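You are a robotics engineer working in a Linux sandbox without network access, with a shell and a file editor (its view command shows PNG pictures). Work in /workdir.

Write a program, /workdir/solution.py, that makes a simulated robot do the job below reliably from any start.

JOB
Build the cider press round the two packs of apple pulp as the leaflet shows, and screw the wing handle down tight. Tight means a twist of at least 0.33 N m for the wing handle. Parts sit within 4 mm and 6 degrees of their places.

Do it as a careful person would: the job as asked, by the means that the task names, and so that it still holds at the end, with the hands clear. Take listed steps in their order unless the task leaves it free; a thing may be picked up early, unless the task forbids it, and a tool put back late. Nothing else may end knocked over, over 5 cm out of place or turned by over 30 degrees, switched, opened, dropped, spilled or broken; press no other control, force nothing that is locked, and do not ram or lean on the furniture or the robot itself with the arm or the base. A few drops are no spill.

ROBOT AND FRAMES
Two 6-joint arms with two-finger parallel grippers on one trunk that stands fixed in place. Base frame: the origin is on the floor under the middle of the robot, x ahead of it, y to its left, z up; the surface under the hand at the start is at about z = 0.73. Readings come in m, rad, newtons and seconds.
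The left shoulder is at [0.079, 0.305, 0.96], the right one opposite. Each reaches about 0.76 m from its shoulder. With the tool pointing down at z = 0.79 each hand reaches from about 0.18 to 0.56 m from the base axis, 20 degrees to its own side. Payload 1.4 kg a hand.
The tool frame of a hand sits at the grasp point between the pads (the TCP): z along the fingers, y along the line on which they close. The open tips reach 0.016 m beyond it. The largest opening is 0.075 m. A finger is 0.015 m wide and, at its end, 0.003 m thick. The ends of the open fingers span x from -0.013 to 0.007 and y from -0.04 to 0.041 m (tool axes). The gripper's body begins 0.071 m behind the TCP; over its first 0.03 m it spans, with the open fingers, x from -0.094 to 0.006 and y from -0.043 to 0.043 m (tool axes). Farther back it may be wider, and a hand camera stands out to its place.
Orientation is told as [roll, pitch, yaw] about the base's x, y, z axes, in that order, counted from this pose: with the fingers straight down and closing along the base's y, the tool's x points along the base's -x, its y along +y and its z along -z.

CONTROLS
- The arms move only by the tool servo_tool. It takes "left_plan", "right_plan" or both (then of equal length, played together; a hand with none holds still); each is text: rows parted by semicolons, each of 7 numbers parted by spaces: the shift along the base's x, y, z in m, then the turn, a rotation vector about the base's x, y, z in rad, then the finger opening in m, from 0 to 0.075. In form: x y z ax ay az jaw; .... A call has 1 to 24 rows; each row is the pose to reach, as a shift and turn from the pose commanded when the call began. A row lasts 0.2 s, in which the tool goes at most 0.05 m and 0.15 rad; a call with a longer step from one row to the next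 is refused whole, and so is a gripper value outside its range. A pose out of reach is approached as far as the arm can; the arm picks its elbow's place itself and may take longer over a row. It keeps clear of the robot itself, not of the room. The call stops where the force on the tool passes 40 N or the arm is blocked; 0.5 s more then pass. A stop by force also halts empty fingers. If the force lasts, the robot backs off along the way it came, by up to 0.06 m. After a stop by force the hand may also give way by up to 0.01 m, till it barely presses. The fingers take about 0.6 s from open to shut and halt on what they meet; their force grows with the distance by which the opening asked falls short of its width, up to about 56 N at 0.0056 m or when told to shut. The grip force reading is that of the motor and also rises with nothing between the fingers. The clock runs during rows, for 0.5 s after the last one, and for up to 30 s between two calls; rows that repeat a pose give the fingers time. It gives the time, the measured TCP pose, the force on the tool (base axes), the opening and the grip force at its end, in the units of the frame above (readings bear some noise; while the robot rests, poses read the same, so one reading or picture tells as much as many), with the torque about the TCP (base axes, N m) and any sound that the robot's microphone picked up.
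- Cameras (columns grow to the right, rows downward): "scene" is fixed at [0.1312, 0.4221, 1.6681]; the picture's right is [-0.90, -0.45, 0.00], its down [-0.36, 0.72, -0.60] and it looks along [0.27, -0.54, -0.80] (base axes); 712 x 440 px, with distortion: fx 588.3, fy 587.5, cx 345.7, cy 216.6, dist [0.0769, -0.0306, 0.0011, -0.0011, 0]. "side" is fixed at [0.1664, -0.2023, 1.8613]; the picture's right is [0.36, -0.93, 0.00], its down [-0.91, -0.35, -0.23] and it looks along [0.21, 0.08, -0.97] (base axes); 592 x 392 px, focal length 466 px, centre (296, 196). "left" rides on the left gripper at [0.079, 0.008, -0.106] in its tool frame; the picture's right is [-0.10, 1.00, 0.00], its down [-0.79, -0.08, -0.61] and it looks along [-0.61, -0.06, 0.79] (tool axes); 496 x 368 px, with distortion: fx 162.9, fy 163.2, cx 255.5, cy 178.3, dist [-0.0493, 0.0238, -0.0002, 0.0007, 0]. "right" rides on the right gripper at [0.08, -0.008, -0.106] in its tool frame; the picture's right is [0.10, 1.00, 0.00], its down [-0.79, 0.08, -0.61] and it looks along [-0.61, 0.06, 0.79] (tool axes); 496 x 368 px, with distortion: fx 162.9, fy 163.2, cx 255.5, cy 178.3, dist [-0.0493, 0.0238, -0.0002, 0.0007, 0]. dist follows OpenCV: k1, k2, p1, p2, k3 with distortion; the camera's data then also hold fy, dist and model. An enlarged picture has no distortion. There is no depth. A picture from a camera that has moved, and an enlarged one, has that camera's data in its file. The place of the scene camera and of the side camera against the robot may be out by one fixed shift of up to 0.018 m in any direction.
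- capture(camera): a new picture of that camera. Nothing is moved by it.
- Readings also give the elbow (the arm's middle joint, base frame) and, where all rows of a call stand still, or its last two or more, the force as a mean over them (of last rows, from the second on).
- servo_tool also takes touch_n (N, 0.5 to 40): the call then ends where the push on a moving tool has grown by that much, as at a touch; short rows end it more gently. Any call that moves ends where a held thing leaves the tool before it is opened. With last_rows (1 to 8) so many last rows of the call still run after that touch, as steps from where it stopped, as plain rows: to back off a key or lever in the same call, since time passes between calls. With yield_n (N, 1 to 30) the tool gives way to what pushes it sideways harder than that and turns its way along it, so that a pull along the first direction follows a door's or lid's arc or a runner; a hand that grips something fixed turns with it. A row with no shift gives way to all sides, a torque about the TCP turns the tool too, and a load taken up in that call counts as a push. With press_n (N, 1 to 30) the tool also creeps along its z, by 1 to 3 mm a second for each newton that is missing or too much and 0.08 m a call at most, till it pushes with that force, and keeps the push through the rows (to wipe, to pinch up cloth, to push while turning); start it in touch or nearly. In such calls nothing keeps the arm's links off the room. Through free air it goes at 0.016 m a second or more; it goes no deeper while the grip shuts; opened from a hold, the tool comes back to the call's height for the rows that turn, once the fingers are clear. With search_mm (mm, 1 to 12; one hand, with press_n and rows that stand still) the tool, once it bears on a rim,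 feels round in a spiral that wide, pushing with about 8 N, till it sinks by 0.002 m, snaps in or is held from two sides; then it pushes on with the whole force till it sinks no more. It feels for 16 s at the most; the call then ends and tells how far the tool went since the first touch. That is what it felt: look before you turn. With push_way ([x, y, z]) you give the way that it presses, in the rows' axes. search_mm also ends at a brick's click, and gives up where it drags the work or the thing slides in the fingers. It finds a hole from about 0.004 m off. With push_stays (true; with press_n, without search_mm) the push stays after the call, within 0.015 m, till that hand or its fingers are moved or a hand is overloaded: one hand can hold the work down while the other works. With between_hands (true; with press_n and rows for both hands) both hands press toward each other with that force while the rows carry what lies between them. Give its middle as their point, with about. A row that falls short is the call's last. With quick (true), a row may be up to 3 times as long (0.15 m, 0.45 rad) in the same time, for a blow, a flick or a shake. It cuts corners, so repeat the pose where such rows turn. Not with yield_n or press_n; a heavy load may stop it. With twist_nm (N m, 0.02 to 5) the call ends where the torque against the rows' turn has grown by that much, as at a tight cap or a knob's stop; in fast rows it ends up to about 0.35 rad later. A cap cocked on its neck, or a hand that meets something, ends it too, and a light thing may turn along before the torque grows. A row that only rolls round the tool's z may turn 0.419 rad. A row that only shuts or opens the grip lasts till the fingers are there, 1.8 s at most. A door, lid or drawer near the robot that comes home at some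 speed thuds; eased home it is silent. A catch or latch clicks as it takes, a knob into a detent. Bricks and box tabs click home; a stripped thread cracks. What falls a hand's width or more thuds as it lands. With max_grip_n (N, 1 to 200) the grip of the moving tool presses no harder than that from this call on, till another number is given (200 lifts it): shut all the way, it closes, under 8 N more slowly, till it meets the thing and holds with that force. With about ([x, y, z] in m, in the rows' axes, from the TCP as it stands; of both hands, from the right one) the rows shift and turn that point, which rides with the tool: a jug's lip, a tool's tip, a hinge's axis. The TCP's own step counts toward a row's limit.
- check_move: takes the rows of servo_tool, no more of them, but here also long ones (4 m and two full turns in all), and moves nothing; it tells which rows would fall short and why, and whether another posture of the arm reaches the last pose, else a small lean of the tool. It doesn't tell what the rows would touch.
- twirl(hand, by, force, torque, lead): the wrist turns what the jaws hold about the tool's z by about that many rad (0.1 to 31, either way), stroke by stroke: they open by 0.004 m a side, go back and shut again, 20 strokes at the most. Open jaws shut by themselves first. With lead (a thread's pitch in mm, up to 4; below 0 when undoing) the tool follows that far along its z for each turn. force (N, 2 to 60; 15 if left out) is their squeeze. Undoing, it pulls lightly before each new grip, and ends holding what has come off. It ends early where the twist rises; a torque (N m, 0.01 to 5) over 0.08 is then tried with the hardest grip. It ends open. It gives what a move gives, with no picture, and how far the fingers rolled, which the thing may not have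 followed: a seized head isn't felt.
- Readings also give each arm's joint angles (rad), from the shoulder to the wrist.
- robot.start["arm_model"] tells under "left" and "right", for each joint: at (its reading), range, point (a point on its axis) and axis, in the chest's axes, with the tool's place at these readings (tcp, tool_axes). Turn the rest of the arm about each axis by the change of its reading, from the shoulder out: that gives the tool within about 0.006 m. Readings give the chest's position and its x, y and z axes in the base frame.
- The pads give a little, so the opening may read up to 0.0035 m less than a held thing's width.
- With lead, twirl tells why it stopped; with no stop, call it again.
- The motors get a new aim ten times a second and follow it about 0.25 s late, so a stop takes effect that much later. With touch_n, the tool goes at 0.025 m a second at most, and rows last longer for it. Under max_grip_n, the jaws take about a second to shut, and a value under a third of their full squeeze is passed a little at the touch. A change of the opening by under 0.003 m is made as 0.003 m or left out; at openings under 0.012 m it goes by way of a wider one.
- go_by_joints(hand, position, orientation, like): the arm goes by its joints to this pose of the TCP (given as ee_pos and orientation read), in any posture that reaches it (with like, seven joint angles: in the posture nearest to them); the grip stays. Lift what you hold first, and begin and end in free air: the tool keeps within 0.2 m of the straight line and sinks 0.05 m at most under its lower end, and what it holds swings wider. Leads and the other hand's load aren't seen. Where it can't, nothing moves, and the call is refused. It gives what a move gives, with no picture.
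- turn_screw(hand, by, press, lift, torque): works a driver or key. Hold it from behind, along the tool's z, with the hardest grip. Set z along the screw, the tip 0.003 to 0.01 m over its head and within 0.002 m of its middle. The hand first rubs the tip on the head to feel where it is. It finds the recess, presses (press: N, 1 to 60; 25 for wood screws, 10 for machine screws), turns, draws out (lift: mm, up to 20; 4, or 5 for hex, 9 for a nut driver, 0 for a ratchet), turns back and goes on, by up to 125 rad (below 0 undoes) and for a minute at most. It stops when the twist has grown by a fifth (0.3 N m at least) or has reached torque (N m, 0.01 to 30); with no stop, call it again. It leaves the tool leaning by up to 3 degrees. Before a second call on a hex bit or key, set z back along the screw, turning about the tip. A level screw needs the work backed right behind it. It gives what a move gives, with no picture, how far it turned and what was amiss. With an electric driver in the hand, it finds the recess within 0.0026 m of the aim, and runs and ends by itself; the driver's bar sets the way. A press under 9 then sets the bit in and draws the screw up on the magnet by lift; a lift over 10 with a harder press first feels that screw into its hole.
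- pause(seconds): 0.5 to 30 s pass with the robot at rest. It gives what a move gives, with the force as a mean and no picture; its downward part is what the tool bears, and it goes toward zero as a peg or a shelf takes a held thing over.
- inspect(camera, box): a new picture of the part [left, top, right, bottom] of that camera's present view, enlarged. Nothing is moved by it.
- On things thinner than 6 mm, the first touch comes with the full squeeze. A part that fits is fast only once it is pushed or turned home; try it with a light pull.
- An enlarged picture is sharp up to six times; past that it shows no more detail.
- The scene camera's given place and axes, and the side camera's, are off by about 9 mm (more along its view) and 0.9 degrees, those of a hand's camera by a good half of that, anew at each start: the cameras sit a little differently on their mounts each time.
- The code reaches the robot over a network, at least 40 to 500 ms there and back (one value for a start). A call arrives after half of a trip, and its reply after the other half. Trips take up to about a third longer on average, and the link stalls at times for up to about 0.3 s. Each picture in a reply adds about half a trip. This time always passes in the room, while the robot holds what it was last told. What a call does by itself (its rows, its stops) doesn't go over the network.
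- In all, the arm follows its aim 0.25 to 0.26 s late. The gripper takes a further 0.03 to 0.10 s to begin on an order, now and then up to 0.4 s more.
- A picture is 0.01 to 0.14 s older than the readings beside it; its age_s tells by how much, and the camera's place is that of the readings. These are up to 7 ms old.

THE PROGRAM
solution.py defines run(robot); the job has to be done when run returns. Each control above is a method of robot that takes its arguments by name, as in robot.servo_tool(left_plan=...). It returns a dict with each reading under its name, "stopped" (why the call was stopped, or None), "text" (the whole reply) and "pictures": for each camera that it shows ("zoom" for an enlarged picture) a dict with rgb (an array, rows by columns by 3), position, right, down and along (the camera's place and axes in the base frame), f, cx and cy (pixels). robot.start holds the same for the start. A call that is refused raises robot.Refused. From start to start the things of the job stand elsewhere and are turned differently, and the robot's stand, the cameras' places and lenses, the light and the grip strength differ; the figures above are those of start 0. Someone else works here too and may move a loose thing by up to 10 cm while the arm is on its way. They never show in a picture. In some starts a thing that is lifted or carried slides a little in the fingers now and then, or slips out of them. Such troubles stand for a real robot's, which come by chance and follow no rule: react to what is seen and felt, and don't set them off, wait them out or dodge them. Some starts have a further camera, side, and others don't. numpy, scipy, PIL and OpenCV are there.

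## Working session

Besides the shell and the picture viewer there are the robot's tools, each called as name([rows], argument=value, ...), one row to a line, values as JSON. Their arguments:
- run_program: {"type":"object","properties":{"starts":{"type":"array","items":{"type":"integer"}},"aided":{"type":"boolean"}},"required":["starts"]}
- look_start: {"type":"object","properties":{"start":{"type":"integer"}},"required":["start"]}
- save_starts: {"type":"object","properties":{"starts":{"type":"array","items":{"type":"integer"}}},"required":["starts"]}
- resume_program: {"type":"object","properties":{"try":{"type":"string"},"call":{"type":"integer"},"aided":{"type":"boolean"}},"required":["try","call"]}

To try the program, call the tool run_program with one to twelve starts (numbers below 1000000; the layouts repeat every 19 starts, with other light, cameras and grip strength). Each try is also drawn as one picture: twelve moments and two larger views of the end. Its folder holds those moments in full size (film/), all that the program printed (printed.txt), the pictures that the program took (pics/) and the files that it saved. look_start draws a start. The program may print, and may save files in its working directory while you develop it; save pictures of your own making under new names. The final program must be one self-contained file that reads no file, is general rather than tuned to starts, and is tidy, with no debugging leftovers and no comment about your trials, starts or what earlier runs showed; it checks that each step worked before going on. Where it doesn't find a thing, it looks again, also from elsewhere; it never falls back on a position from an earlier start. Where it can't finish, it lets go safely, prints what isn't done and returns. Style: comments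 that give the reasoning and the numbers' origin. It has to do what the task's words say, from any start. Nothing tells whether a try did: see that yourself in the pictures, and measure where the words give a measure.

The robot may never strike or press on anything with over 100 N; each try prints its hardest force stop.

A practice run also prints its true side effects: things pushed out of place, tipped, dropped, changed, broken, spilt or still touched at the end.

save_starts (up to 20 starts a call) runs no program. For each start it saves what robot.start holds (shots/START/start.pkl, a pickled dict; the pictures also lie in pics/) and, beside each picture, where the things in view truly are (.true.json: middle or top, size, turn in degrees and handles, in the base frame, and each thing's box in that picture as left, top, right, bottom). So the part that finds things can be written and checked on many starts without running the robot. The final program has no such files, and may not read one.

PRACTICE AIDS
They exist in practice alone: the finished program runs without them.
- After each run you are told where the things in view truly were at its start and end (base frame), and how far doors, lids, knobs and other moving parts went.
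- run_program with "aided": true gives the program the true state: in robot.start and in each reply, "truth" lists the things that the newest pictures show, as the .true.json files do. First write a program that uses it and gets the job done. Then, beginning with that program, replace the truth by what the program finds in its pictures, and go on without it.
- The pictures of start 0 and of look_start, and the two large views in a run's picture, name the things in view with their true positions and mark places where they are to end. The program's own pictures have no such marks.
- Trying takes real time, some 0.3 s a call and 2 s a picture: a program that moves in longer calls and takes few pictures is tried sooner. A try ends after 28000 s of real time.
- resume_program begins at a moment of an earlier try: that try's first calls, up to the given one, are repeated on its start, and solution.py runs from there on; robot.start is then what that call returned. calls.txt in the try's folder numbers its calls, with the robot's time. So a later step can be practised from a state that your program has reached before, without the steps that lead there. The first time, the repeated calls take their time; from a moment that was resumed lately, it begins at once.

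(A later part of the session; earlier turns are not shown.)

```bash
cd /workdir && cat src/l_plan.py src/l_unstick.py
```

```text
# ------------------------------------------------------------------ planning
STRETCH = 0.25    # rad of reserve; with less, the arm is so nearly stretched that it pushes hard for a small error
# The parts that are of no use upside down, and which of their directions can point up on level ground, the best first.
LIES = {"hoop": [UP, -UP], "plate": [UP, (-0.84, 0, -0.54), (0.88, 0, -0.47), -UP], "wing": [UP, (1, 0, 0), (-1, 0, 0), -UP]}


class Seat:
    """Where a part belongs, as a pose in the pan's frame.

    `entry` is the height over that pose at which the part meets what guides it,
    and `drops` are the heights from which it may be let go.
    """

    def __init__(self, name, z, entry, drops, yaw=0.0, out=0.0):
        self.name, self.entry, self.drops = name, entry, drops
        self.local = pose(rz(yaw), rz(yaw) @ [out, 0, z])
        # It arrives over its place, and a little farther out if it has to stand beside something.
        self.aside = 0.012 * self.local[:3, 0] * (name in ("pack", "stave", "plate"))
        self.rise = 0.014 + (SPINDLE_TOP - z if name == "hoop" else entry)


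def leaflet_steps():
    """The seats of the leaflet's steps 2 to 8. Heights follow from stacking the parts on the pan's floor."""
    walls, hoop, plates = SLOT_TOP - PAN_FLOOR, PAN_FLOOR + STAVE[2] - HOOP_LIP, PAN_FLOOR + PACK_H
    block = plates + PLATE_H
    collar = block + BLOCK_H
    return [[Seat("pack", PAN_FLOOR, walls, [0.001, 0.005], a) for a in (0, math.pi)],
            [Seat("stave", PAN_FLOOR, walls, [0.001, 0.005, 0.009], (k + 0.5) * math.pi / 4, SLOT_R) for k in range(8)],
            [Seat("hoop", hoop, HOOP_LIP, [0.001, 0.005])],
            [Seat("plate", plates, hoop + HOOP_H - plates, [0.001, 0.004, 0.007, 0.012], a) for a in (0, math.pi)],
            [Seat("block", block, SPINDLE_TOP - block, [0.001, 0.008, 0.016])],
            [Seat("collar", collar, SPINDLE_TOP - collar, [0.001, 0.008, 0.016])],
            [Seat("wing", SPINDLE_TOP - 0.005, 0.005, [0.0])]]


def tightness(gaps):
    """The cost of passing that close to something; the hands are known to about a millimetre."""
    return np.where(gaps > 0.001, 2 * (1 - gaps / 0.008) ** 2, np.inf)


class Station:
    """A place where a part is taken or left, and what each arm's grips cost there.

    The part has the pose `local` in `base` (None: the base frame), or any of its
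    `turns` from there. It comes and goes by way of the shift `lift`, and may be
    let go from the heights `drops`; at the height `entry` it meets what guides it. At
    first only the arm's reach is reckoned with; `examine` then tells what the obstacles leave.
    """

    BACK = 0.05    # how far the open fingers draw back

    def __init__(self, thing, base, local, obstacles, lift, drops=(0.0,), tolls=0.0, turns=None, entry=0.0, seat=None):
        self.thing, self.base, self.local, self.entry, self.seat = thing, base, local, entry, seat
        self.obstacles, self.lift, self.drops = obstacles, lift, drops
        self.turns = thing.kind.turns if turns is None else turns
        self.tolls = np.broadcast_to(tolls, len(self.turns))
        self.tools, self.widths, self.usable = thing.kind.tools, thing.kind.widths, True
        self.tables, self.ways = {}, {}

    def as_held(self, arm):
        """The call of an arm that has the part in its fingers already; None if that grip won't do here."""
        station = copy.copy(self)
        station.tools, station.widths, station.usable = inv(self.thing.local)[None], np.array([arm.opening + 0.001]), True
        station.tables, station.ways = {}, {}
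        station.examine(arm)
        return Call(station, arm, 0) if np.isfinite(station.costs(arm)[0]) else None

    @property
    def T(self):
        return self.base.T @ self.local if self.base else self.local

    def table(self, arm):
        """The costs [turn, grip]."""
        if arm not in self.tables:
            tools = (self.T @ self.turns)[:, None] @ self.tools
            lowest = (tools[..., 2, :3] @ HAND_HULL.T).min(2) + tools[..., 2, 3] + self.drops[-1]
            some, reserve = self.usable & (tools[..., 2, 2] < 0.3) & (lowest > TABLE_Z + 0.004), np.zeros(lowest.shape)
            reserve[some] = np.minimum(arm.solve(tools[some])[1], arm.solve(shifted(tools[some], self.lift))[1])
            costs = 2 * np.maximum(1 - reserve / 0.35, 0) ** 2 + 20 * np.maximum(0.15 - reserve, 0) + self.tolls[:, None]
            self.tables[arm] = np.where(reserve > 0.05, costs, np.inf)
        return self.tables[arm]

    def costs(self, arm):
        # The obstacles are likely to add something.
        return self.table(arm).min(0) + 0.4 * (arm not in self.ways)

    def examine(self, arm):
        """Find for each grip the best opening, height of release and way off, and what they cost."""
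        table = self.table(arm)
        turn, grip = np.nonzero(np.isfinite(table))
        tools, widths = self.T @ self.turns[turn] @ self.tools[grip], self.widths[grip]

        def cost_of(rows, shifts, openings, part_stays=True):
            costs, parts = np.zeros(len(rows)), self.T @ self.turns[turn[rows]]
            for shift in shifts:
                q, reserve = arm.solve(shifted(tools[rows], shift))
                costs[reserve < 0.03] = np.inf
                if (left := np.isfinite(costs)).any():
                    gaps = arm.room(q[left], openings[left], self.obstacles, 0.008)
                    for shape, poses in hand_bodies(arm.tool_at(q[left]), openings[left]) * part_stays:
                        gaps = np.minimum(gaps, clearance(shape, poses, self.thing.shape, parts[left], 0.008))
                    costs[left] = np.maximum(costs[left], tightness(gaps))
            return costs

        best, drop, opening = np.full(len(grip), np.inf), np.zeros(len(grip)), widths.copy()
        rows = np.arange(len(grip))
        rows = rows[np.isfinite(cost_of(rows, [self.drops[-1] * UP], widths + 0.007))]
        for height, (spare, extra) in itertools.product(self.drops, ((0.022, 0), (0.013, 0.1), (0.007, 0.2))):
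            todo = rows[best[rows] > extra + 60 * height]
            wide = np.minimum(widths[todo] + spare, 0.075)
            costs = cost_of(todo, [height * UP], wide) + extra + 60 * height
            better = costs < best[todo]
            best[todo[better]], drop[todo[better]], opening[todo[better]] = costs[better], height, wide[better]
        best[rows] += 0.5 * cost_of(rows, [self.lift[2] * UP / 2, self.lift], widths[rows], False)
        # Open fingers come and go along themselves, or from above.
        passage, off = np.full(len(grip), np.inf), np.zeros((len(grip), 3))
        for extra, way in ((0, -self.BACK * tools[:, :3, 2]), (0.15, np.tile(0.045 * UP, (len(grip), 1)))):
            todo = np.nonzero(np.isfinite(best) & (passage > extra))[0]
            low = drop[todo, None] * UP
            costs = 0.5 * cost_of(todo, [low + s * way[todo] for s in (0.25, 0.55, 1)], opening[todo]) + extra
            better = todo[costs < passage[todo]]
            passage[todo], off[better] = np.minimum(costs, passage[todo]), way[better]
        table[turn, grip] += best + passage
        self.ways[arm] = {key: way for key, *way in zip(zip(turn, grip), drop, opening, off)}


def screwed(T, axis, angles):
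    """The pose or poses T, turned down the thread round the point `axis` by each of the angles."""
    return np.array([shifted(turned(np.eye(4), -a * UP, axis), -PITCH * a / (2 * math.pi) * UP) @ T for a in angles])


class Thread(Station):
    """A place of the wing handle on the spindle; a grip is the better the farther the arm can follow it round."""

    def table(self, arm):
        if arm not in self.tables:
            table, tools = super().table(arm), (self.T @ self.turns)[:, None] @ self.tools
            free = arm.solve(screwed(tools, self.T[:3, 3], np.arange(0, 91, 15) * DEG))[1] > STRETCH
            table += np.tensordot([3, 2, 1, 0.5, 0.4, 0.2, 0.2], 1 - np.cumprod(free, 0), 1)
        return self.tables[arm]


class Call:
    """An arm's call at a station with one of the part's grips."""

    def __init__(self, station, arm, grip):
        turn = station.table(arm)[:, grip].argmin()
        self.station, self.arm, self.turn = station, arm, station.turns[turn]
        self.grip, self.width, self.cost = station.tools[grip], station.widths[grip], station.costs(arm)[grip]
        self.drop, self.opening, self.off = station.ways[arm][turn, grip]

    @property
    def T(self):
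        """The part's pose."""
        return self.station.T @ self.turn

    def tool(self, shift):
        """The tool's pose with the part, as it is held, at `shift` from its place."""
        return shifted(self.T, shift) @ inv(self.station.thing.local)

    def height(self):
        return self.station.thing.middle[2] - apply(self.T, self.station.thing.shape.middle)[2]

    def postures(self):
        """The arm's postures at the station, lifted from it, and clear of it."""
        return self.arm.solve(shifted(self.T @ self.grip, [np.zeros(3), self.station.lift, self.off, self.off + 0.05 * UP]))[0]


def lift_of(cell, thing, T):
    """The shift that frees a part at the pose T: from the ground, from a groove or slot, or from the spindle."""
    place = apply(inv(cell.pan.T), T[:3, 3])
    if thing.name in ("hoop", "block", "collar", "wing") and norm(place[:2]) < 0.05:
        return UP * max(0.025, SPINDLE_TOP + 0.014 - place[2])
    return UP * (0.04 if thing.name == "stave" else 0.025)


def fallen(thing):
    return tilt_of(thing.T) > 35 * DEG


def lie_of(thing):
    """The direction of a part that would point up if it leaned on nothing."""
    ups = np.array(LIES.get(thing.name, [*np.eye(3), *-np.eye(3)]))
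    return ups[np.argmax(ups @ thing.T[2, :3])]


def way_out(cell, thing):
    """The shift that frees a part where it is: straight up, unless something lies over it."""
    ways = np.array([lift_of(cell, thing, thing.T)] + [rz(a * DEG) @ [0.06, 0, z] for z in (0.04, 0.012) for a in range(0, 360, 20)])
    poses = shifted(thing.T, ways[:, None] * np.linspace(0.15, 1, 7)[:, None]).reshape(-1, 4, 4)
    gaps = room([(thing.shape, poses)], cell.obstacles(skip=[thing]), 0.005).reshape(len(ways), -1)
    return ways[0 if gaps[0].min() > -0.002 else np.argmax(3 * gaps.min(1) + gaps[:, -1])]


def source(cell, thing, toll=0.0):
    """The station at which a thing now is; of one that has fallen over, either end may come out on top."""
    turns, lift = (thing.kind.alike, way_out(cell, thing)) if fallen(thing) else (None, lift_of(cell, thing, thing.T))
    return Station(thing, thing, np.eye(4), cell.obstacles(skip=[thing]), lift, tolls=toll, turns=turns)


def goal(cell, thing, seat, obstacles, leeway=False):
    lift = seat.rise * UP + cell.pan.T[:3, :3] @ seat.aside
    sort, turns, tolls = Station, None, 0.0
    if seat.name == "wing":
        sort, turns = Thread, cell.kinds["collar"].turns
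    if seat.name == "pack" and leeway:
        # The play round a pack allows a small turn and lean, which bring the wrist 2 cm nearer.
        leans = [(0, 0), (0, 3.5), (0, -3.5), (2, 3.5), (2, -3.5)]
        turns = np.array([turned(np.eye(4), [0, -lean * DEG, yaw * DEG], [0.025, 0, 0.06]) for lean, yaw in leans])
        tolls = [0, 1, 1, 1.5, 1.5]
    return sort(thing, cell.pan, seat.local, obstacles, lift, seat.drops, tolls, turns, seat.entry, seat)


def level_places(cell, kind, up, span):
    """Poses, each with its base, in which a part rests wholly on a board, or on the table between the boards."""
    shape, rest, places = kind.shape, resting(kind.shape, up), []
    corners = np.vstack([apply(board.T, board.shape.corners)[:, :2] for board in cell.boards()])
    spots = level_grid((cell.front(), corners[:, 1].min()), corners.max(0), 0.015).reshape(-1, 2)
    for yaw in np.arange(0, span, 30):
        T = shifted(pose(rz(yaw * DEG)) @ rest, np.c_[spots, np.full(len(spots), TABLE_Z)])
        feet = apply(T, shape.points[apply(rest, shape.points)[:, 2] < 0.004])
        beyond = [(np.abs(apply(inv(board.T), feet))[..., :2] - board.shape.high[:2]).max(2) for board in cell.boards()]
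        places.append((cell.pan, T[(np.min(beyond, (0, 2)) > 0.01) & (feet[..., 0].min(1) > cell.front() + 0.025)]))
        for board, out in zip(cell.boards(), beyond):
            # The wide hoop stands firmly even with a part of it over the edge.
            on = shifted(T[out.max(1) < (0.03 if kind.name == "hoop" else -0.003)], (board.T[2, 3] + BOARD - TABLE_Z) * UP)
            places.append((board, on[clearance(shape, shifted(on, 0.012 * UP), board.shape, board.T, 0.01) >= 0.01]))
    return places


def rests(cell, thing, obstacles, up=None, drops=(0.001,), toll=1.2):
    """Stations at which a part may be left on level ground with its direction `up` upward, or else upright as it came."""
    grooved, up = up is None and thing.name == "stave", UP if up is None else up
    turns = thing.kind.alike[up @ thing.kind.alike[:, :3, :3] @ up > 0.999 * up @ up]
    if grooved:
        rack = cell.rack()
        places = [(rack, shifted(rack.T, [rack.T[:3, :3] @ [x, y, BOARD] for y in (-0.055, -0.02, 0.02, 0.055)])) for x in GROOVES]
    else:
        places = level_places(cell, thing.kind, up, 360 / len(turns))
    ground = [t.shape for t in cell.boards()] + [cell.fixtures[0][0]]
    stations, loose = [], [(shape, T) for shape, T in obstacles if shape not in ground]
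    for base, poses in places:
        gaps = room([(thing.shape, poses)], loose, 0.03) if len(poses) else np.zeros(0)
        # The roomiest ones, some way apart.
        while len(gaps) and gaps.max() > 0.01:
            T = poses[gaps.argmax()]
            lift = lift_of(cell, thing, T)
            stations.append(Station(thing, base, inv(base.T) @ T, obstacles, lift, drops, toll, turns, RAIL_H * grooved))
            gaps[np.linalg.norm(poses[:, :3, 3] - T[:3, 3], axis=1) < (0.02 if grooved else 0.06)] = 0
    return stations


def cheapest(arms, starts, between, ends, stops):
    """The cheapest way from one of `starts` to one of `ends`, by up to `stops` of the stations `between`.

    Returns its cost and its legs (station, station, arm, grip).
    """
    grips = starts[0].thing.kind.costs
    reached, best = [(0.0, [], station) for station in starts], (np.inf, [])
    for _ in range(stops + 1):
        onward = {}
        for arm in arms:
            leaving = np.array([cost + station.costs(arm) for cost, _, station in reached])
            first, held = leaving.argmin(0), leaving.min(0) + grips
            for station in between + ends:
                costs = held + station.costs(arm)
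                grip = costs.argmin()
                if costs[grip] < onward.get(station, (np.inf,))[0]:
                    _, legs, before = reached[first[grip]]
                    onward[station] = costs[grip], legs + [(before, station, arm, grip)]
        best = min([best] + [onward[end] for end in ends if end in onward], key=lambda way: way[0])
< truncated lines 274-309 >
...          between += rests(cell, things[0], obstacles, UP, (0.0,), 3.0)
        best = min(surest(arms, starts, between, ends, stops), best, key=lambda way: way[0])
        # Setting down costs more than this.
        if best[0] < 3.5:
            break
    return best


class Tumble(Station):
    """A place where a part is let go aslant, to fall into the pose of `rest`: no wrist can turn it over all the way."""

    BACK = 0.1    # it may come to lean on a finger

    def __init__(self, rest, tilts, usable):
        turns = (tilts[:, None] @ rest.turns).reshape(-1, 4, 4)
        tolls = np.repeat([norm(gap(np.eye(4), T)[1]) for T in tilts], len(rest.turns))
        super().__init__(rest.thing, rest.base, rest.local, rest.obstacles, rest.lift, (0.002,), tolls, turns)
        self.usable = usable


def tilts(shape, up):
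    """The poses, in its own frame, of a part at rest that is tipped about its rim to 12 degrees short of falling over."""
    rest, poses = resting(shape, up), []
    for way, angle in itertools.product(np.arange(0, 360, 30) * DEG, np.arange(16, 70, 8) * DEG):
        T = pose(rot(angle * rz(way)[:, 1])) @ rest
        foot = shape.points[apply(T, shape.points)[:, 2].argmin()]
        ahead, _, over = (apply(T, shape.points.mean(0)) - apply(T, foot)) @ rz(way)
        if apply(rest, foot)[2] < 0.002 and math.atan2(-ahead, over) > 12 * DEG:
            poses.append(inv(rest) @ shifted(T, apply(rest, foot) * [1, 1, 0] - apply(T, foot)))
    return np.array(poses)


def tumbles(cell, thing, obstacles, usable):
    """For each better lie of a part that has fallen over, the stations from which it would fall into that."""
    for up in np.array(LIES.get(thing.name, [])):
        if usable.any() and up[2] > thing.T[2, 2] + 0.2:
            tipped = tilts(thing.shape, up)
            yield [Tumble(rest, tipped, usable) for rest in rests(cell, thing, obstacles, up)]


def best_tumble(cell, thing):
    """The cost and the leg of the best way to get a part that has fallen over into a better lie."""
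    arms, start = list(cell.arms.values()), source(cell, thing)
    for arm in arms:
        start.examine(arm)
    for ends in tumbles(cell, thing, start.obstacles, np.isfinite(np.min([start.costs(arm) for arm in arms], 0))):
        if (way := surest(arms, [start], [], ends, 0))[1]:
            return way
    return np.inf, []


def plan(cell, things, seat, begun):
    """The next leg, as two calls, on the way of one of the things to a seat; None if there is none.

    What lies in the seat has to go first. What is `begun` or has been dropped goes first if it can; else the others make room for it.
    """
    entering = shifted(cell.pan.T @ seat.local, np.outer([0, seat.rise], UP))
    things = [t for t in things if clearance(t.shape, entering, t.shape, t.T, 0.001).min() < 0] or things
    things = [t for t in things if not on_flat_side(t)]
    urgent = [t for t in things if t is begun or (t.name == "stave" and fallen(t))]
    others = [t for t in things if t not in urgent]
    rounds = ([[t] for t in urgent], [others] * (len(others) > 1), [[t] for t in others])
    rounds = [(best_way(cell, group, seat) for group in groups) for groups in rounds]
    for ways in (*rounds, (best_tumble(cell, t) for t in things if fallen(t))):
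        _, legs = min(ways, key=lambda way: way[0], default=(0, []))
        if legs:
            first, second, arm, grip = legs[0]
            second.thing = first.thing
            return Call(first, arm, grip), Call(second, arm, grip)
    return None


def stave_order(cell, seats):
    """The last stave must go where there is room between all the others, and so on backward."""
    stave = next(t for t in cell.things if t.name == "stave" and not t.fitted)
    order, left = [], list(seats)
    while left:
        costs = []
        for seat in left:
            others = [(stave.shape, cell.pan.T @ other.local) for other in left if other is not seat]
            station = goal(cell, stave, seat, cell.obstacles() + others)
            for arm in cell.arms.values():
                station.examine(arm)
            costs.append(min((station.costs(arm) + stave.kind.costs).min() for arm in cell.arms.values()))
        easy = [left[k] for k in np.argsort(costs) if costs[k] <= min(costs) + 0.5]
        order, left = easy[::-1] + order, [seat for seat in left if seat not in easy]
    return order


# ------------------------------------------------ a part that no grip reaches
SHOVE_STEP, SHOVE_STEPS = 0.015, 8
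SHOVE_TURNS = np.array([pose(rz(way * DEG) @ ry(-lean * DEG) @ rz(roll * DEG) @ TOOL_DOWN) for lean in (0, 18, 32, 45)
                        for way in range(0, 360, 30 if lean else 360) for roll in range(0, 360, 30)])
FINGERTIP = np.array([[x, y, 0.016] for x in (-0.006, 0.005) for y in (-0.003, 0.003)])    # corners of the shut fingers' end


class Shove:
    """A level push with the shut fingertips, or a drag with them pressing on top, from the first of the tool's poses to the other.

    `end` is the part's likely pose after it.
    """

    DOUBT = spread6(8, 12)

    def __init__(self, arm, tools, end, weight, press):
        self.arm, self.tools, self.end, self.weight, self.press = arm, tools, end, weight, press

    def give(self):
        """Go in short steps, but not on if the part jams: 15 mm of lag make 3 N, and a board would slide at about 4."""
        arm, tip, (start, goal) = self.arm, FINGERTIP.mean(0), self.tools
        start = shifted(start, -0.004 * UP * (self.press > 0))
        way = (goal - start)[:3, 3]
        for share in np.linspace(0, 1, 2 + int(norm(way) / 0.022)):
            # The ground's friction is about half of what it bears.
            force = 0.5 * (self.weight + self.press) * unit(way) * (share > 0) - self.press * UP
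            arm.move([arm.aim_for(T := shifted(start, share * way), force, tip)], 0.008)
            if (T - arm.T)[:3, 3] @ unit(way) > 0.015:
                break
        for shift in (0.005 * (UP if self.press else -unit(way)), 0.03 * UP):
            arm.line(shifted(arm.T, shift), 0.008)


def ground_under(cell, pts):
    """The height of the table or board under each of the points."""
    heights = np.full(len(pts), TABLE_Z)
    for board in cell.boards():
        heights[(np.abs(apply(inv(board.T), pts)) < board.shape.high)[:, :2].all(1)] = board.T[2, 3] + BOARD
    return heights


def outlets(cell, thing):
    """For each arm and grip, the least cost of setting a part down upright with it, or in a better lie, anywhere."""
    obstacles, costs = cell.obstacles(skip=[thing]), {}
    stations = rests(cell, thing, obstacles, toll=0)
    for many in tumbles(cell, thing, obstacles, thing.kind.tools[:, :3, 2] @ thing.T[2, :3] < -0.3):
        stations += many[::1 + len(many) // 30]
    for arm in cell.arms.values():
        for station in stations:
            station.examine(arm)
        costs[arm] = np.min([station.costs(arm) for station in stations] or [np.inf], 0)
    return costs


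def prospect(cell, thing, T, onward):
    """What it would cost to stand a part upright that lay at the pose T; infinite if no hand could."""
    with cell.belief.trial():
        thing.parent, thing.local = None, T
        cost = best_righting(cell, thing)[0]
        if on_flat_side(thing) or cost < 1:
            return cost
        station = source(cell, thing)
        for arm in cell.arms.values():
            station.table(arm)[:] += onward[arm]
            station.examine(arm)
        return min(cost, *(station.costs(arm).min() / 2 for arm in cell.arms.values()))


def apart(kind, poses, T):
    """How far a part's corners are, at each of the poses, from where they are at the pose T."""
    corners = apply(poses, kind.shape.corners)
    return np.min([np.sqrt(((corners - other) ** 2).sum(2).mean(1)) for other in apply(T @ kind.alike, kind.shape.corners)], 0)


def havens(cell, thing, up, obstacles, onward):
    """A few of the nearest poses on level ground, no higher than the part is now, from which it could be stood upright."""
    poses = np.vstack([poses for _, poses in level_places(cell, thing.kind, up, 360)])
    poses = poses[apply(poses, thing.shape.corners)[..., 2].min(1) < apply(thing.T, thing.shape.points)[:, 2].min() + 0.004]
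    poses = poses[np.argsort(apart(thing.kind, poses, thing.T))][:9000]
    poses, found = poses[room([(thing.shape, shifted(poses, 0.012 * UP))], obstacles, 0.005) >= 0.005], []
    for _ in range(1500 if on_flat_side(thing) else 300):
        if len(found) == 6 or not len(poses):
            break
        if prospect(cell, thing, poses[0], onward) < 2.5:
            found.append(poses[0])
        poses = poses[apart(thing.kind, poses, poses[0]) > 0.022]
    return found


def shoves(thing, rng, count=500):
    """Shoves drawn at random: where the fingertip bears, whether on top, its way, and the part's turn after each step."""
    shape, T = thing.shape, thing.T
    pts = rng.uniform(shape.low - 0.004, shape.high + 0.004, (20000, 3))
    normals = np.stack([shape.distance(pts + e) - shape.distance(pts - e) for e in 1e-5 * np.eye(3)], 1) / 2e-5
    spots, inward = pts - shape.distance(pts)[:, None] * normals, -normals @ T[:3, :3].T
    # Near an edge or on a slope the tip would slide off. Only a stave that lies flat can't be tipped over by a drag.
    rim, on_top = min(0.008, 0.35 * (shape.high - shape.low).min()), (inward[:, 2] < -0.98) & (thing.name == "stave") & (abs(T[2, 0]) > 0.98)
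    firm = (shape.distance(spots - rim * normals) < 0.0005 - rim) & ((np.abs(inward[:, 2]) < 0.6) | on_top)
    firm &= ~on_top | (np.abs(spots - shape.middle) < shape.high - shape.middle - 0.01)[:, 1:].all(1)
    spots, on_top, facing = (values[firm][:count] for values in (apply(T, spots), on_top, np.angle(inward @ [1, 1j, 0])))
    ways = np.exp(1j * (facing + rng.uniform(-1, 1, len(spots)) * np.where(on_top, 180, 30) * DEG))
    # With the ground's friction spread evenly under it, a part swings round the tip as a free body would.
    levers, turns = (spots - thing.middle) @ [1, 1j, 0], np.zeros((len(spots), SHOVE_STEPS + 1))
    inertia = 0.5 * (np.abs((apply(T, shape.points) - thing.middle) @ [1, 1j, 0]) ** 2).mean() + np.abs(levers) ** 2
    # A tip that presses on top holds it back by its own friction.
    inertia *= np.where(on_top, 2, 1)
    for k in range(SHOVE_STEPS):
        turns[:, k + 1] = turns[:, k] + SHOVE_STEP * (ways / (levers * np.exp(1j * turns[:, k])) * np.abs(levers) ** 2).imag / inertia
    # Beyond 45 degrees from a side's normal the tip slips, and the rest is unknown.
    turns[(np.abs(np.angle(np.exp(1j * (facing[:, None] + turns)) / ways[:, None])) > 45 * DEG) & ~on_top[:, None]] = np.nan
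    return spots, on_top, np.c_[ways.real, ways.imag, np.zeros(len(ways))], turns


def shove_tools(cell, thing, spot, on_top, way, length, obstacles):
    """The best arm for a shove, and its tool's poses at the start and at the end; None if none can give it."""
    tips = FINGERTIP @ SHOVE_TURNS[:, :3, :3].transpose(0, 2, 1)
    # The fingertips' lowest corner keeps level with the spot; at a side, their foremost one goes through it.
    touch = shifted(SHOVE_TURNS, spot - tips.mean(1) - way * np.ptp(tips @ way, axis=1)[:, None] / 2 * (not on_top))
    touch[:, 2, 3] = spot[2] - tips[..., 2].min(1)
    before = 0.004 * UP if on_top else -0.014 * way
    tools = shifted(touch[:, None], [before + 0.03 * UP, before, length / 2 * way, length * way])
    choices = []
    for arm in cell.arms.values():
        q, reserve = arm.solve(tools)
        costs = 2 * np.maximum(1 - reserve.min(1) / 0.4, 0) ** 2 + 1 + touch[:, 2, 2]
        rows = np.nonzero((reserve.min(1) > 0.1) & (np.ptp(q, axis=1).max(1) < 1))[0]
        if len(rows):
            rows = rows[room(hand_bodies(tools[rows, 1], np.zeros(len(rows))), [(thing.shape, thing.T)], 0.004) > 0.003]
            rows = rows[np.argsort(costs[rows])[:60]]
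        if len(rows):
            gaps = arm.room(q[rows].reshape(-1, 6), 0, obstacles, 0.008).reshape(len(rows), -1).min(1)
            choices += [(cost, arm, tools[k][[1, 3]]) for k, cost in zip(rows, costs[rows] + tightness(gaps))]
    cost, *best = min(choices, key=lambda choice: choice[0], default=[np.inf])
    return best if cost < np.inf else None


def best_shove(cell, thing, onward, rng):
    """The shove that brings a part nearest to where it could be taken; None if no hand can give it any."""
    shape, obstacles, up = thing.shape, cell.obstacles(skip=[thing]), lie_of(thing)
    spots, on_top, ways, turns = shoves(thing, rng)
    push, step = np.nonzero(np.cumprod(np.isfinite(turns), 1)[:, 1:])
    lengths = (step + 1) * SHOVE_STEP
    poses = np.array([turned(thing.T, a * UP, spot) for a, spot in zip(turns[push, step + 1], spots[push])]).reshape(-1, 4, 4)
    poses = shifted(poses, lengths[:, None] * ways[push])
    # The part must run into nothing, and keep off the table's edge.
    gaps = room([(shape, shifted(np.vstack([poses, thing.T[None]]), 0.003 * UP))], obstacles, 0.002)
    middles, free = apply(poses, shape.middle[None])[:, 0], np.zeros((len(spots), SHOVE_STEPS), bool)
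    free[push, step] = (gaps[:-1] > min(gaps[-1], 0) - 0.002) & (middles[:, 0] > min(cell.front() + 0.06, thing.middle[0]))
    # One that leans on something is likely to end up level.
    ends = np.array([pose(rz(yaw_of(T @ inv(resting(shape, up))))) for T in poses]).reshape(-1, 4, 4) @ resting(shape, up)
    ends = shifted(ends, np.c_[middles[:, :2], ground_under(cell, middles)])
    costs = np.min([apart(thing.kind, ends, T) for T in havens(cell, thing, up, obstacles, onward)] or [middles[:, 0]], 0)
    costs = np.where(np.cumprod(free, 1)[push, step], costs + 0.1 * lengths + 0.01 * on_top[push], np.inf)
    choices = []
    while len(choices) < 12 and costs.min(initial=np.inf) < np.inf:
        k = costs.argmin()
        spot, drag, way = spots[push[k]], on_top[push[k]], ways[push[k]]
        if hand := shove_tools(cell, thing, spot, drag, way, lengths[k], obstacles):
            cost = costs[k] + 0.01 * min(prospect(cell, thing, ends[k], onward), 4)
            choices.append((cost, Shove(*hand, ends[k], WEIGHTS[thing.name], 2.5 * drag)))
        # Much the same shoves needn't be tried.
        alike = (np.linalg.norm(spots - spot, axis=1) < 0.01) & (ways @ way > math.cos(15 * DEG)) & (on_top == drag)
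        costs[alike[push] & (step >= step[k] - bool(hand))] = np.inf
    return min(choices, key=lambda choice: choice[0], default=[None])[-1]


def best_push(cell, things, rng):
    """One of the things that lie where no grip reaches, and a push that helps it; None if there is none."""
    for thing in things:
        if push := best_righting(cell, thing)[1]:
            return thing, push
    for thing in things:
        onward = outlets(cell, thing)
        if (fallen(thing) or prospect(cell, thing, thing.T, onward) == np.inf) and (push := best_shove(cell, thing, onward, rng)):
            return thing, push
    return None
```

resume_program(try="052_start93", call=981)

```text
start 93: the program ran to its end; ended at 2627 s after 140 calls; force stops 0; side effects: none; picture: runs/054_start93/film.png
truly, at the start (base frame, m): press pan middle [0.453, -0.068, 0.838], turned -80.0 degrees; oak stave middle [0.562, 0.293, 0.796], turned -87.0 degrees; oak stave middle [0.567, 0.203, 0.796], turned -87.0 degrees; oak stave middle [0.508, 0.29, 0.796], turned -87.0 degrees; oak stave middle [0.512, 0.2, 0.796], turned -87.0 degrees; oak stave middle [0.453, 0.287, 0.796], turned -87.0 degrees; oak stave middle [0.457, 0.197, 0.796], turned -87.0 degrees; oak stave middle [0.398, 0.284, 0.796], turned -87.0 degrees; oak stave middle [0.402, 0.194, 0.796], turned -87.0 degrees; pack of apple pulp middle [0.302, 0.324, 0.786], turned -44.0 degrees; half round plate middle [0.394, -0.301, 0.757], turned -87.0 degrees; pack of apple pulp middle [0.342, 0.18, 0.786], turned -87.0 degrees; half round plate middle [0.399, -0.413, 0.757], turned -87.0 degrees; basket hoop middle [0.526, -0.302, 0.759], turned 87.0 degrees; bridge block middle [0.531, -0.434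, 0.751], turned -87.0 degrees; thrust collar middle [0.305, -0.424, 0.746], turned 126.0 degrees
truly, at the end (base frame, m): press pan middle [0.453, -0.068, 0.838], turned -80.0 degrees; oak stave middle [0.517, -0.032, 0.817], turned -58.0 degrees; oak stave middle [0.479, -0.006, 0.817], turned -13.0 degrees; oak stave middle [0.413, -0.098, 0.817], turned -58.0 degrees; oak stave middle [0.432, -0.014, 0.817], turned -148.0 degrees; oak stave middle [0.524, -0.079, 0.818], turned -103.0 degrees; oak stave middle [0.498, -0.118, 0.817], turned -148.0 degrees; oak stave middle [0.406, -0.052, 0.817], turned 77.0 degrees; oak stave middle [0.451, -0.126, 0.817], turned 167.0 degrees; pack of apple pulp middle [0.438, -0.071, 0.807], turned 100.0 degrees; half round plate middle [0.494, -0.062, 0.872], turned -81.0 degrees; pack of apple pulp middle [0.494, -0.061, 0.807], turned -81.0 degrees; half round plate middle [0.435, -0.07, 0.872], turned 99.0 degrees; basket hoop middle [0.465, -0.067, 0.882], turned 99.0 degrees; bridge block middle [0.466, -0.065, 0.903], turned -83.0 degrees; thrust collar middle [0.465, -0.066, 0.922], turned 87.0 degrees
done 1119
```

```bash
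cd /workdir && ls runs/054_start93 && W=170 ./lg 054_start93 | tail -60
```

```text
calls.txt
ck1041.pkl
ck1094.pkl
ck981.pkl
film
film.png
log.txt
ov
pics
printed.txt
rec.pkl
solution.py
981 PLAN wing 0 right w30 z1: [ 0.34 -0.33] e67 o22 d0 c1.2 > [ 0.31 -0.39] e46 o22 d2 c1.4 REST fallen 20s
1010 NOT SEATED, rests at [ 0.314 -0.382  0.753] up [ 0.99 -0.17 -0.01]
1010 PLAN wing 0 right w17 z21: [ 0.35 -0.38] e84 o22 d0 c0.9 > [ 0.49 -0.07] e0 o22 d0 c2.3 SEAT fallen 27s
1036 WING started [  0.3   0.2 208.6] stroke 14.65
1041 SEATED wing [ 0.   0.  -0.2] [-0.18 -0.12 60.76] t 2464.5
1045 WING at [ -0.   -0.1 210.3] yaw -109 tilt 0.3 gap 11.4 pan [460.2 -61.5] 9.92
1045 WING round right [30.78 28.  ]
1063 WING cranked, stopped False expect yaw 142
1067 WING at [ -0.3  -0.3 203.3] yaw 135 tilt 0.6 gap 4.2 pan [460.1 -61.5] 9.92
1067 WING round right [30.77 28.  ]
1090 WING cranked, stopped True expect yaw -95
1094 WING at [ -0.3  -0.1 198.5] yaw -100 tilt 0.3 gap -0.5 pan [460.1 -61.5] 9.87
1094 WING push right [ 0.55  0.33 -0.77] [-0.66 -0.39 -0.64] point [-7.2  3.2 14.4] dir [0.17 0.99]
1115 WING tight True
1119   see 1116 scene block q0.38 n21 s1 [ 0.1 -0.  -0. ] [-0.02 -0.04 -0.07] BAD
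1119   see 1118 left block q0.38 n18 s1 [-0.2 -0.   0.1] [-0.02 -0.02 -0.04] BAD
1119 WING at [ -0.1  -0.2 198.2] yaw -122 tilt 0.5 gap -0.8 pan [460.2 -61.5] 9.89
```

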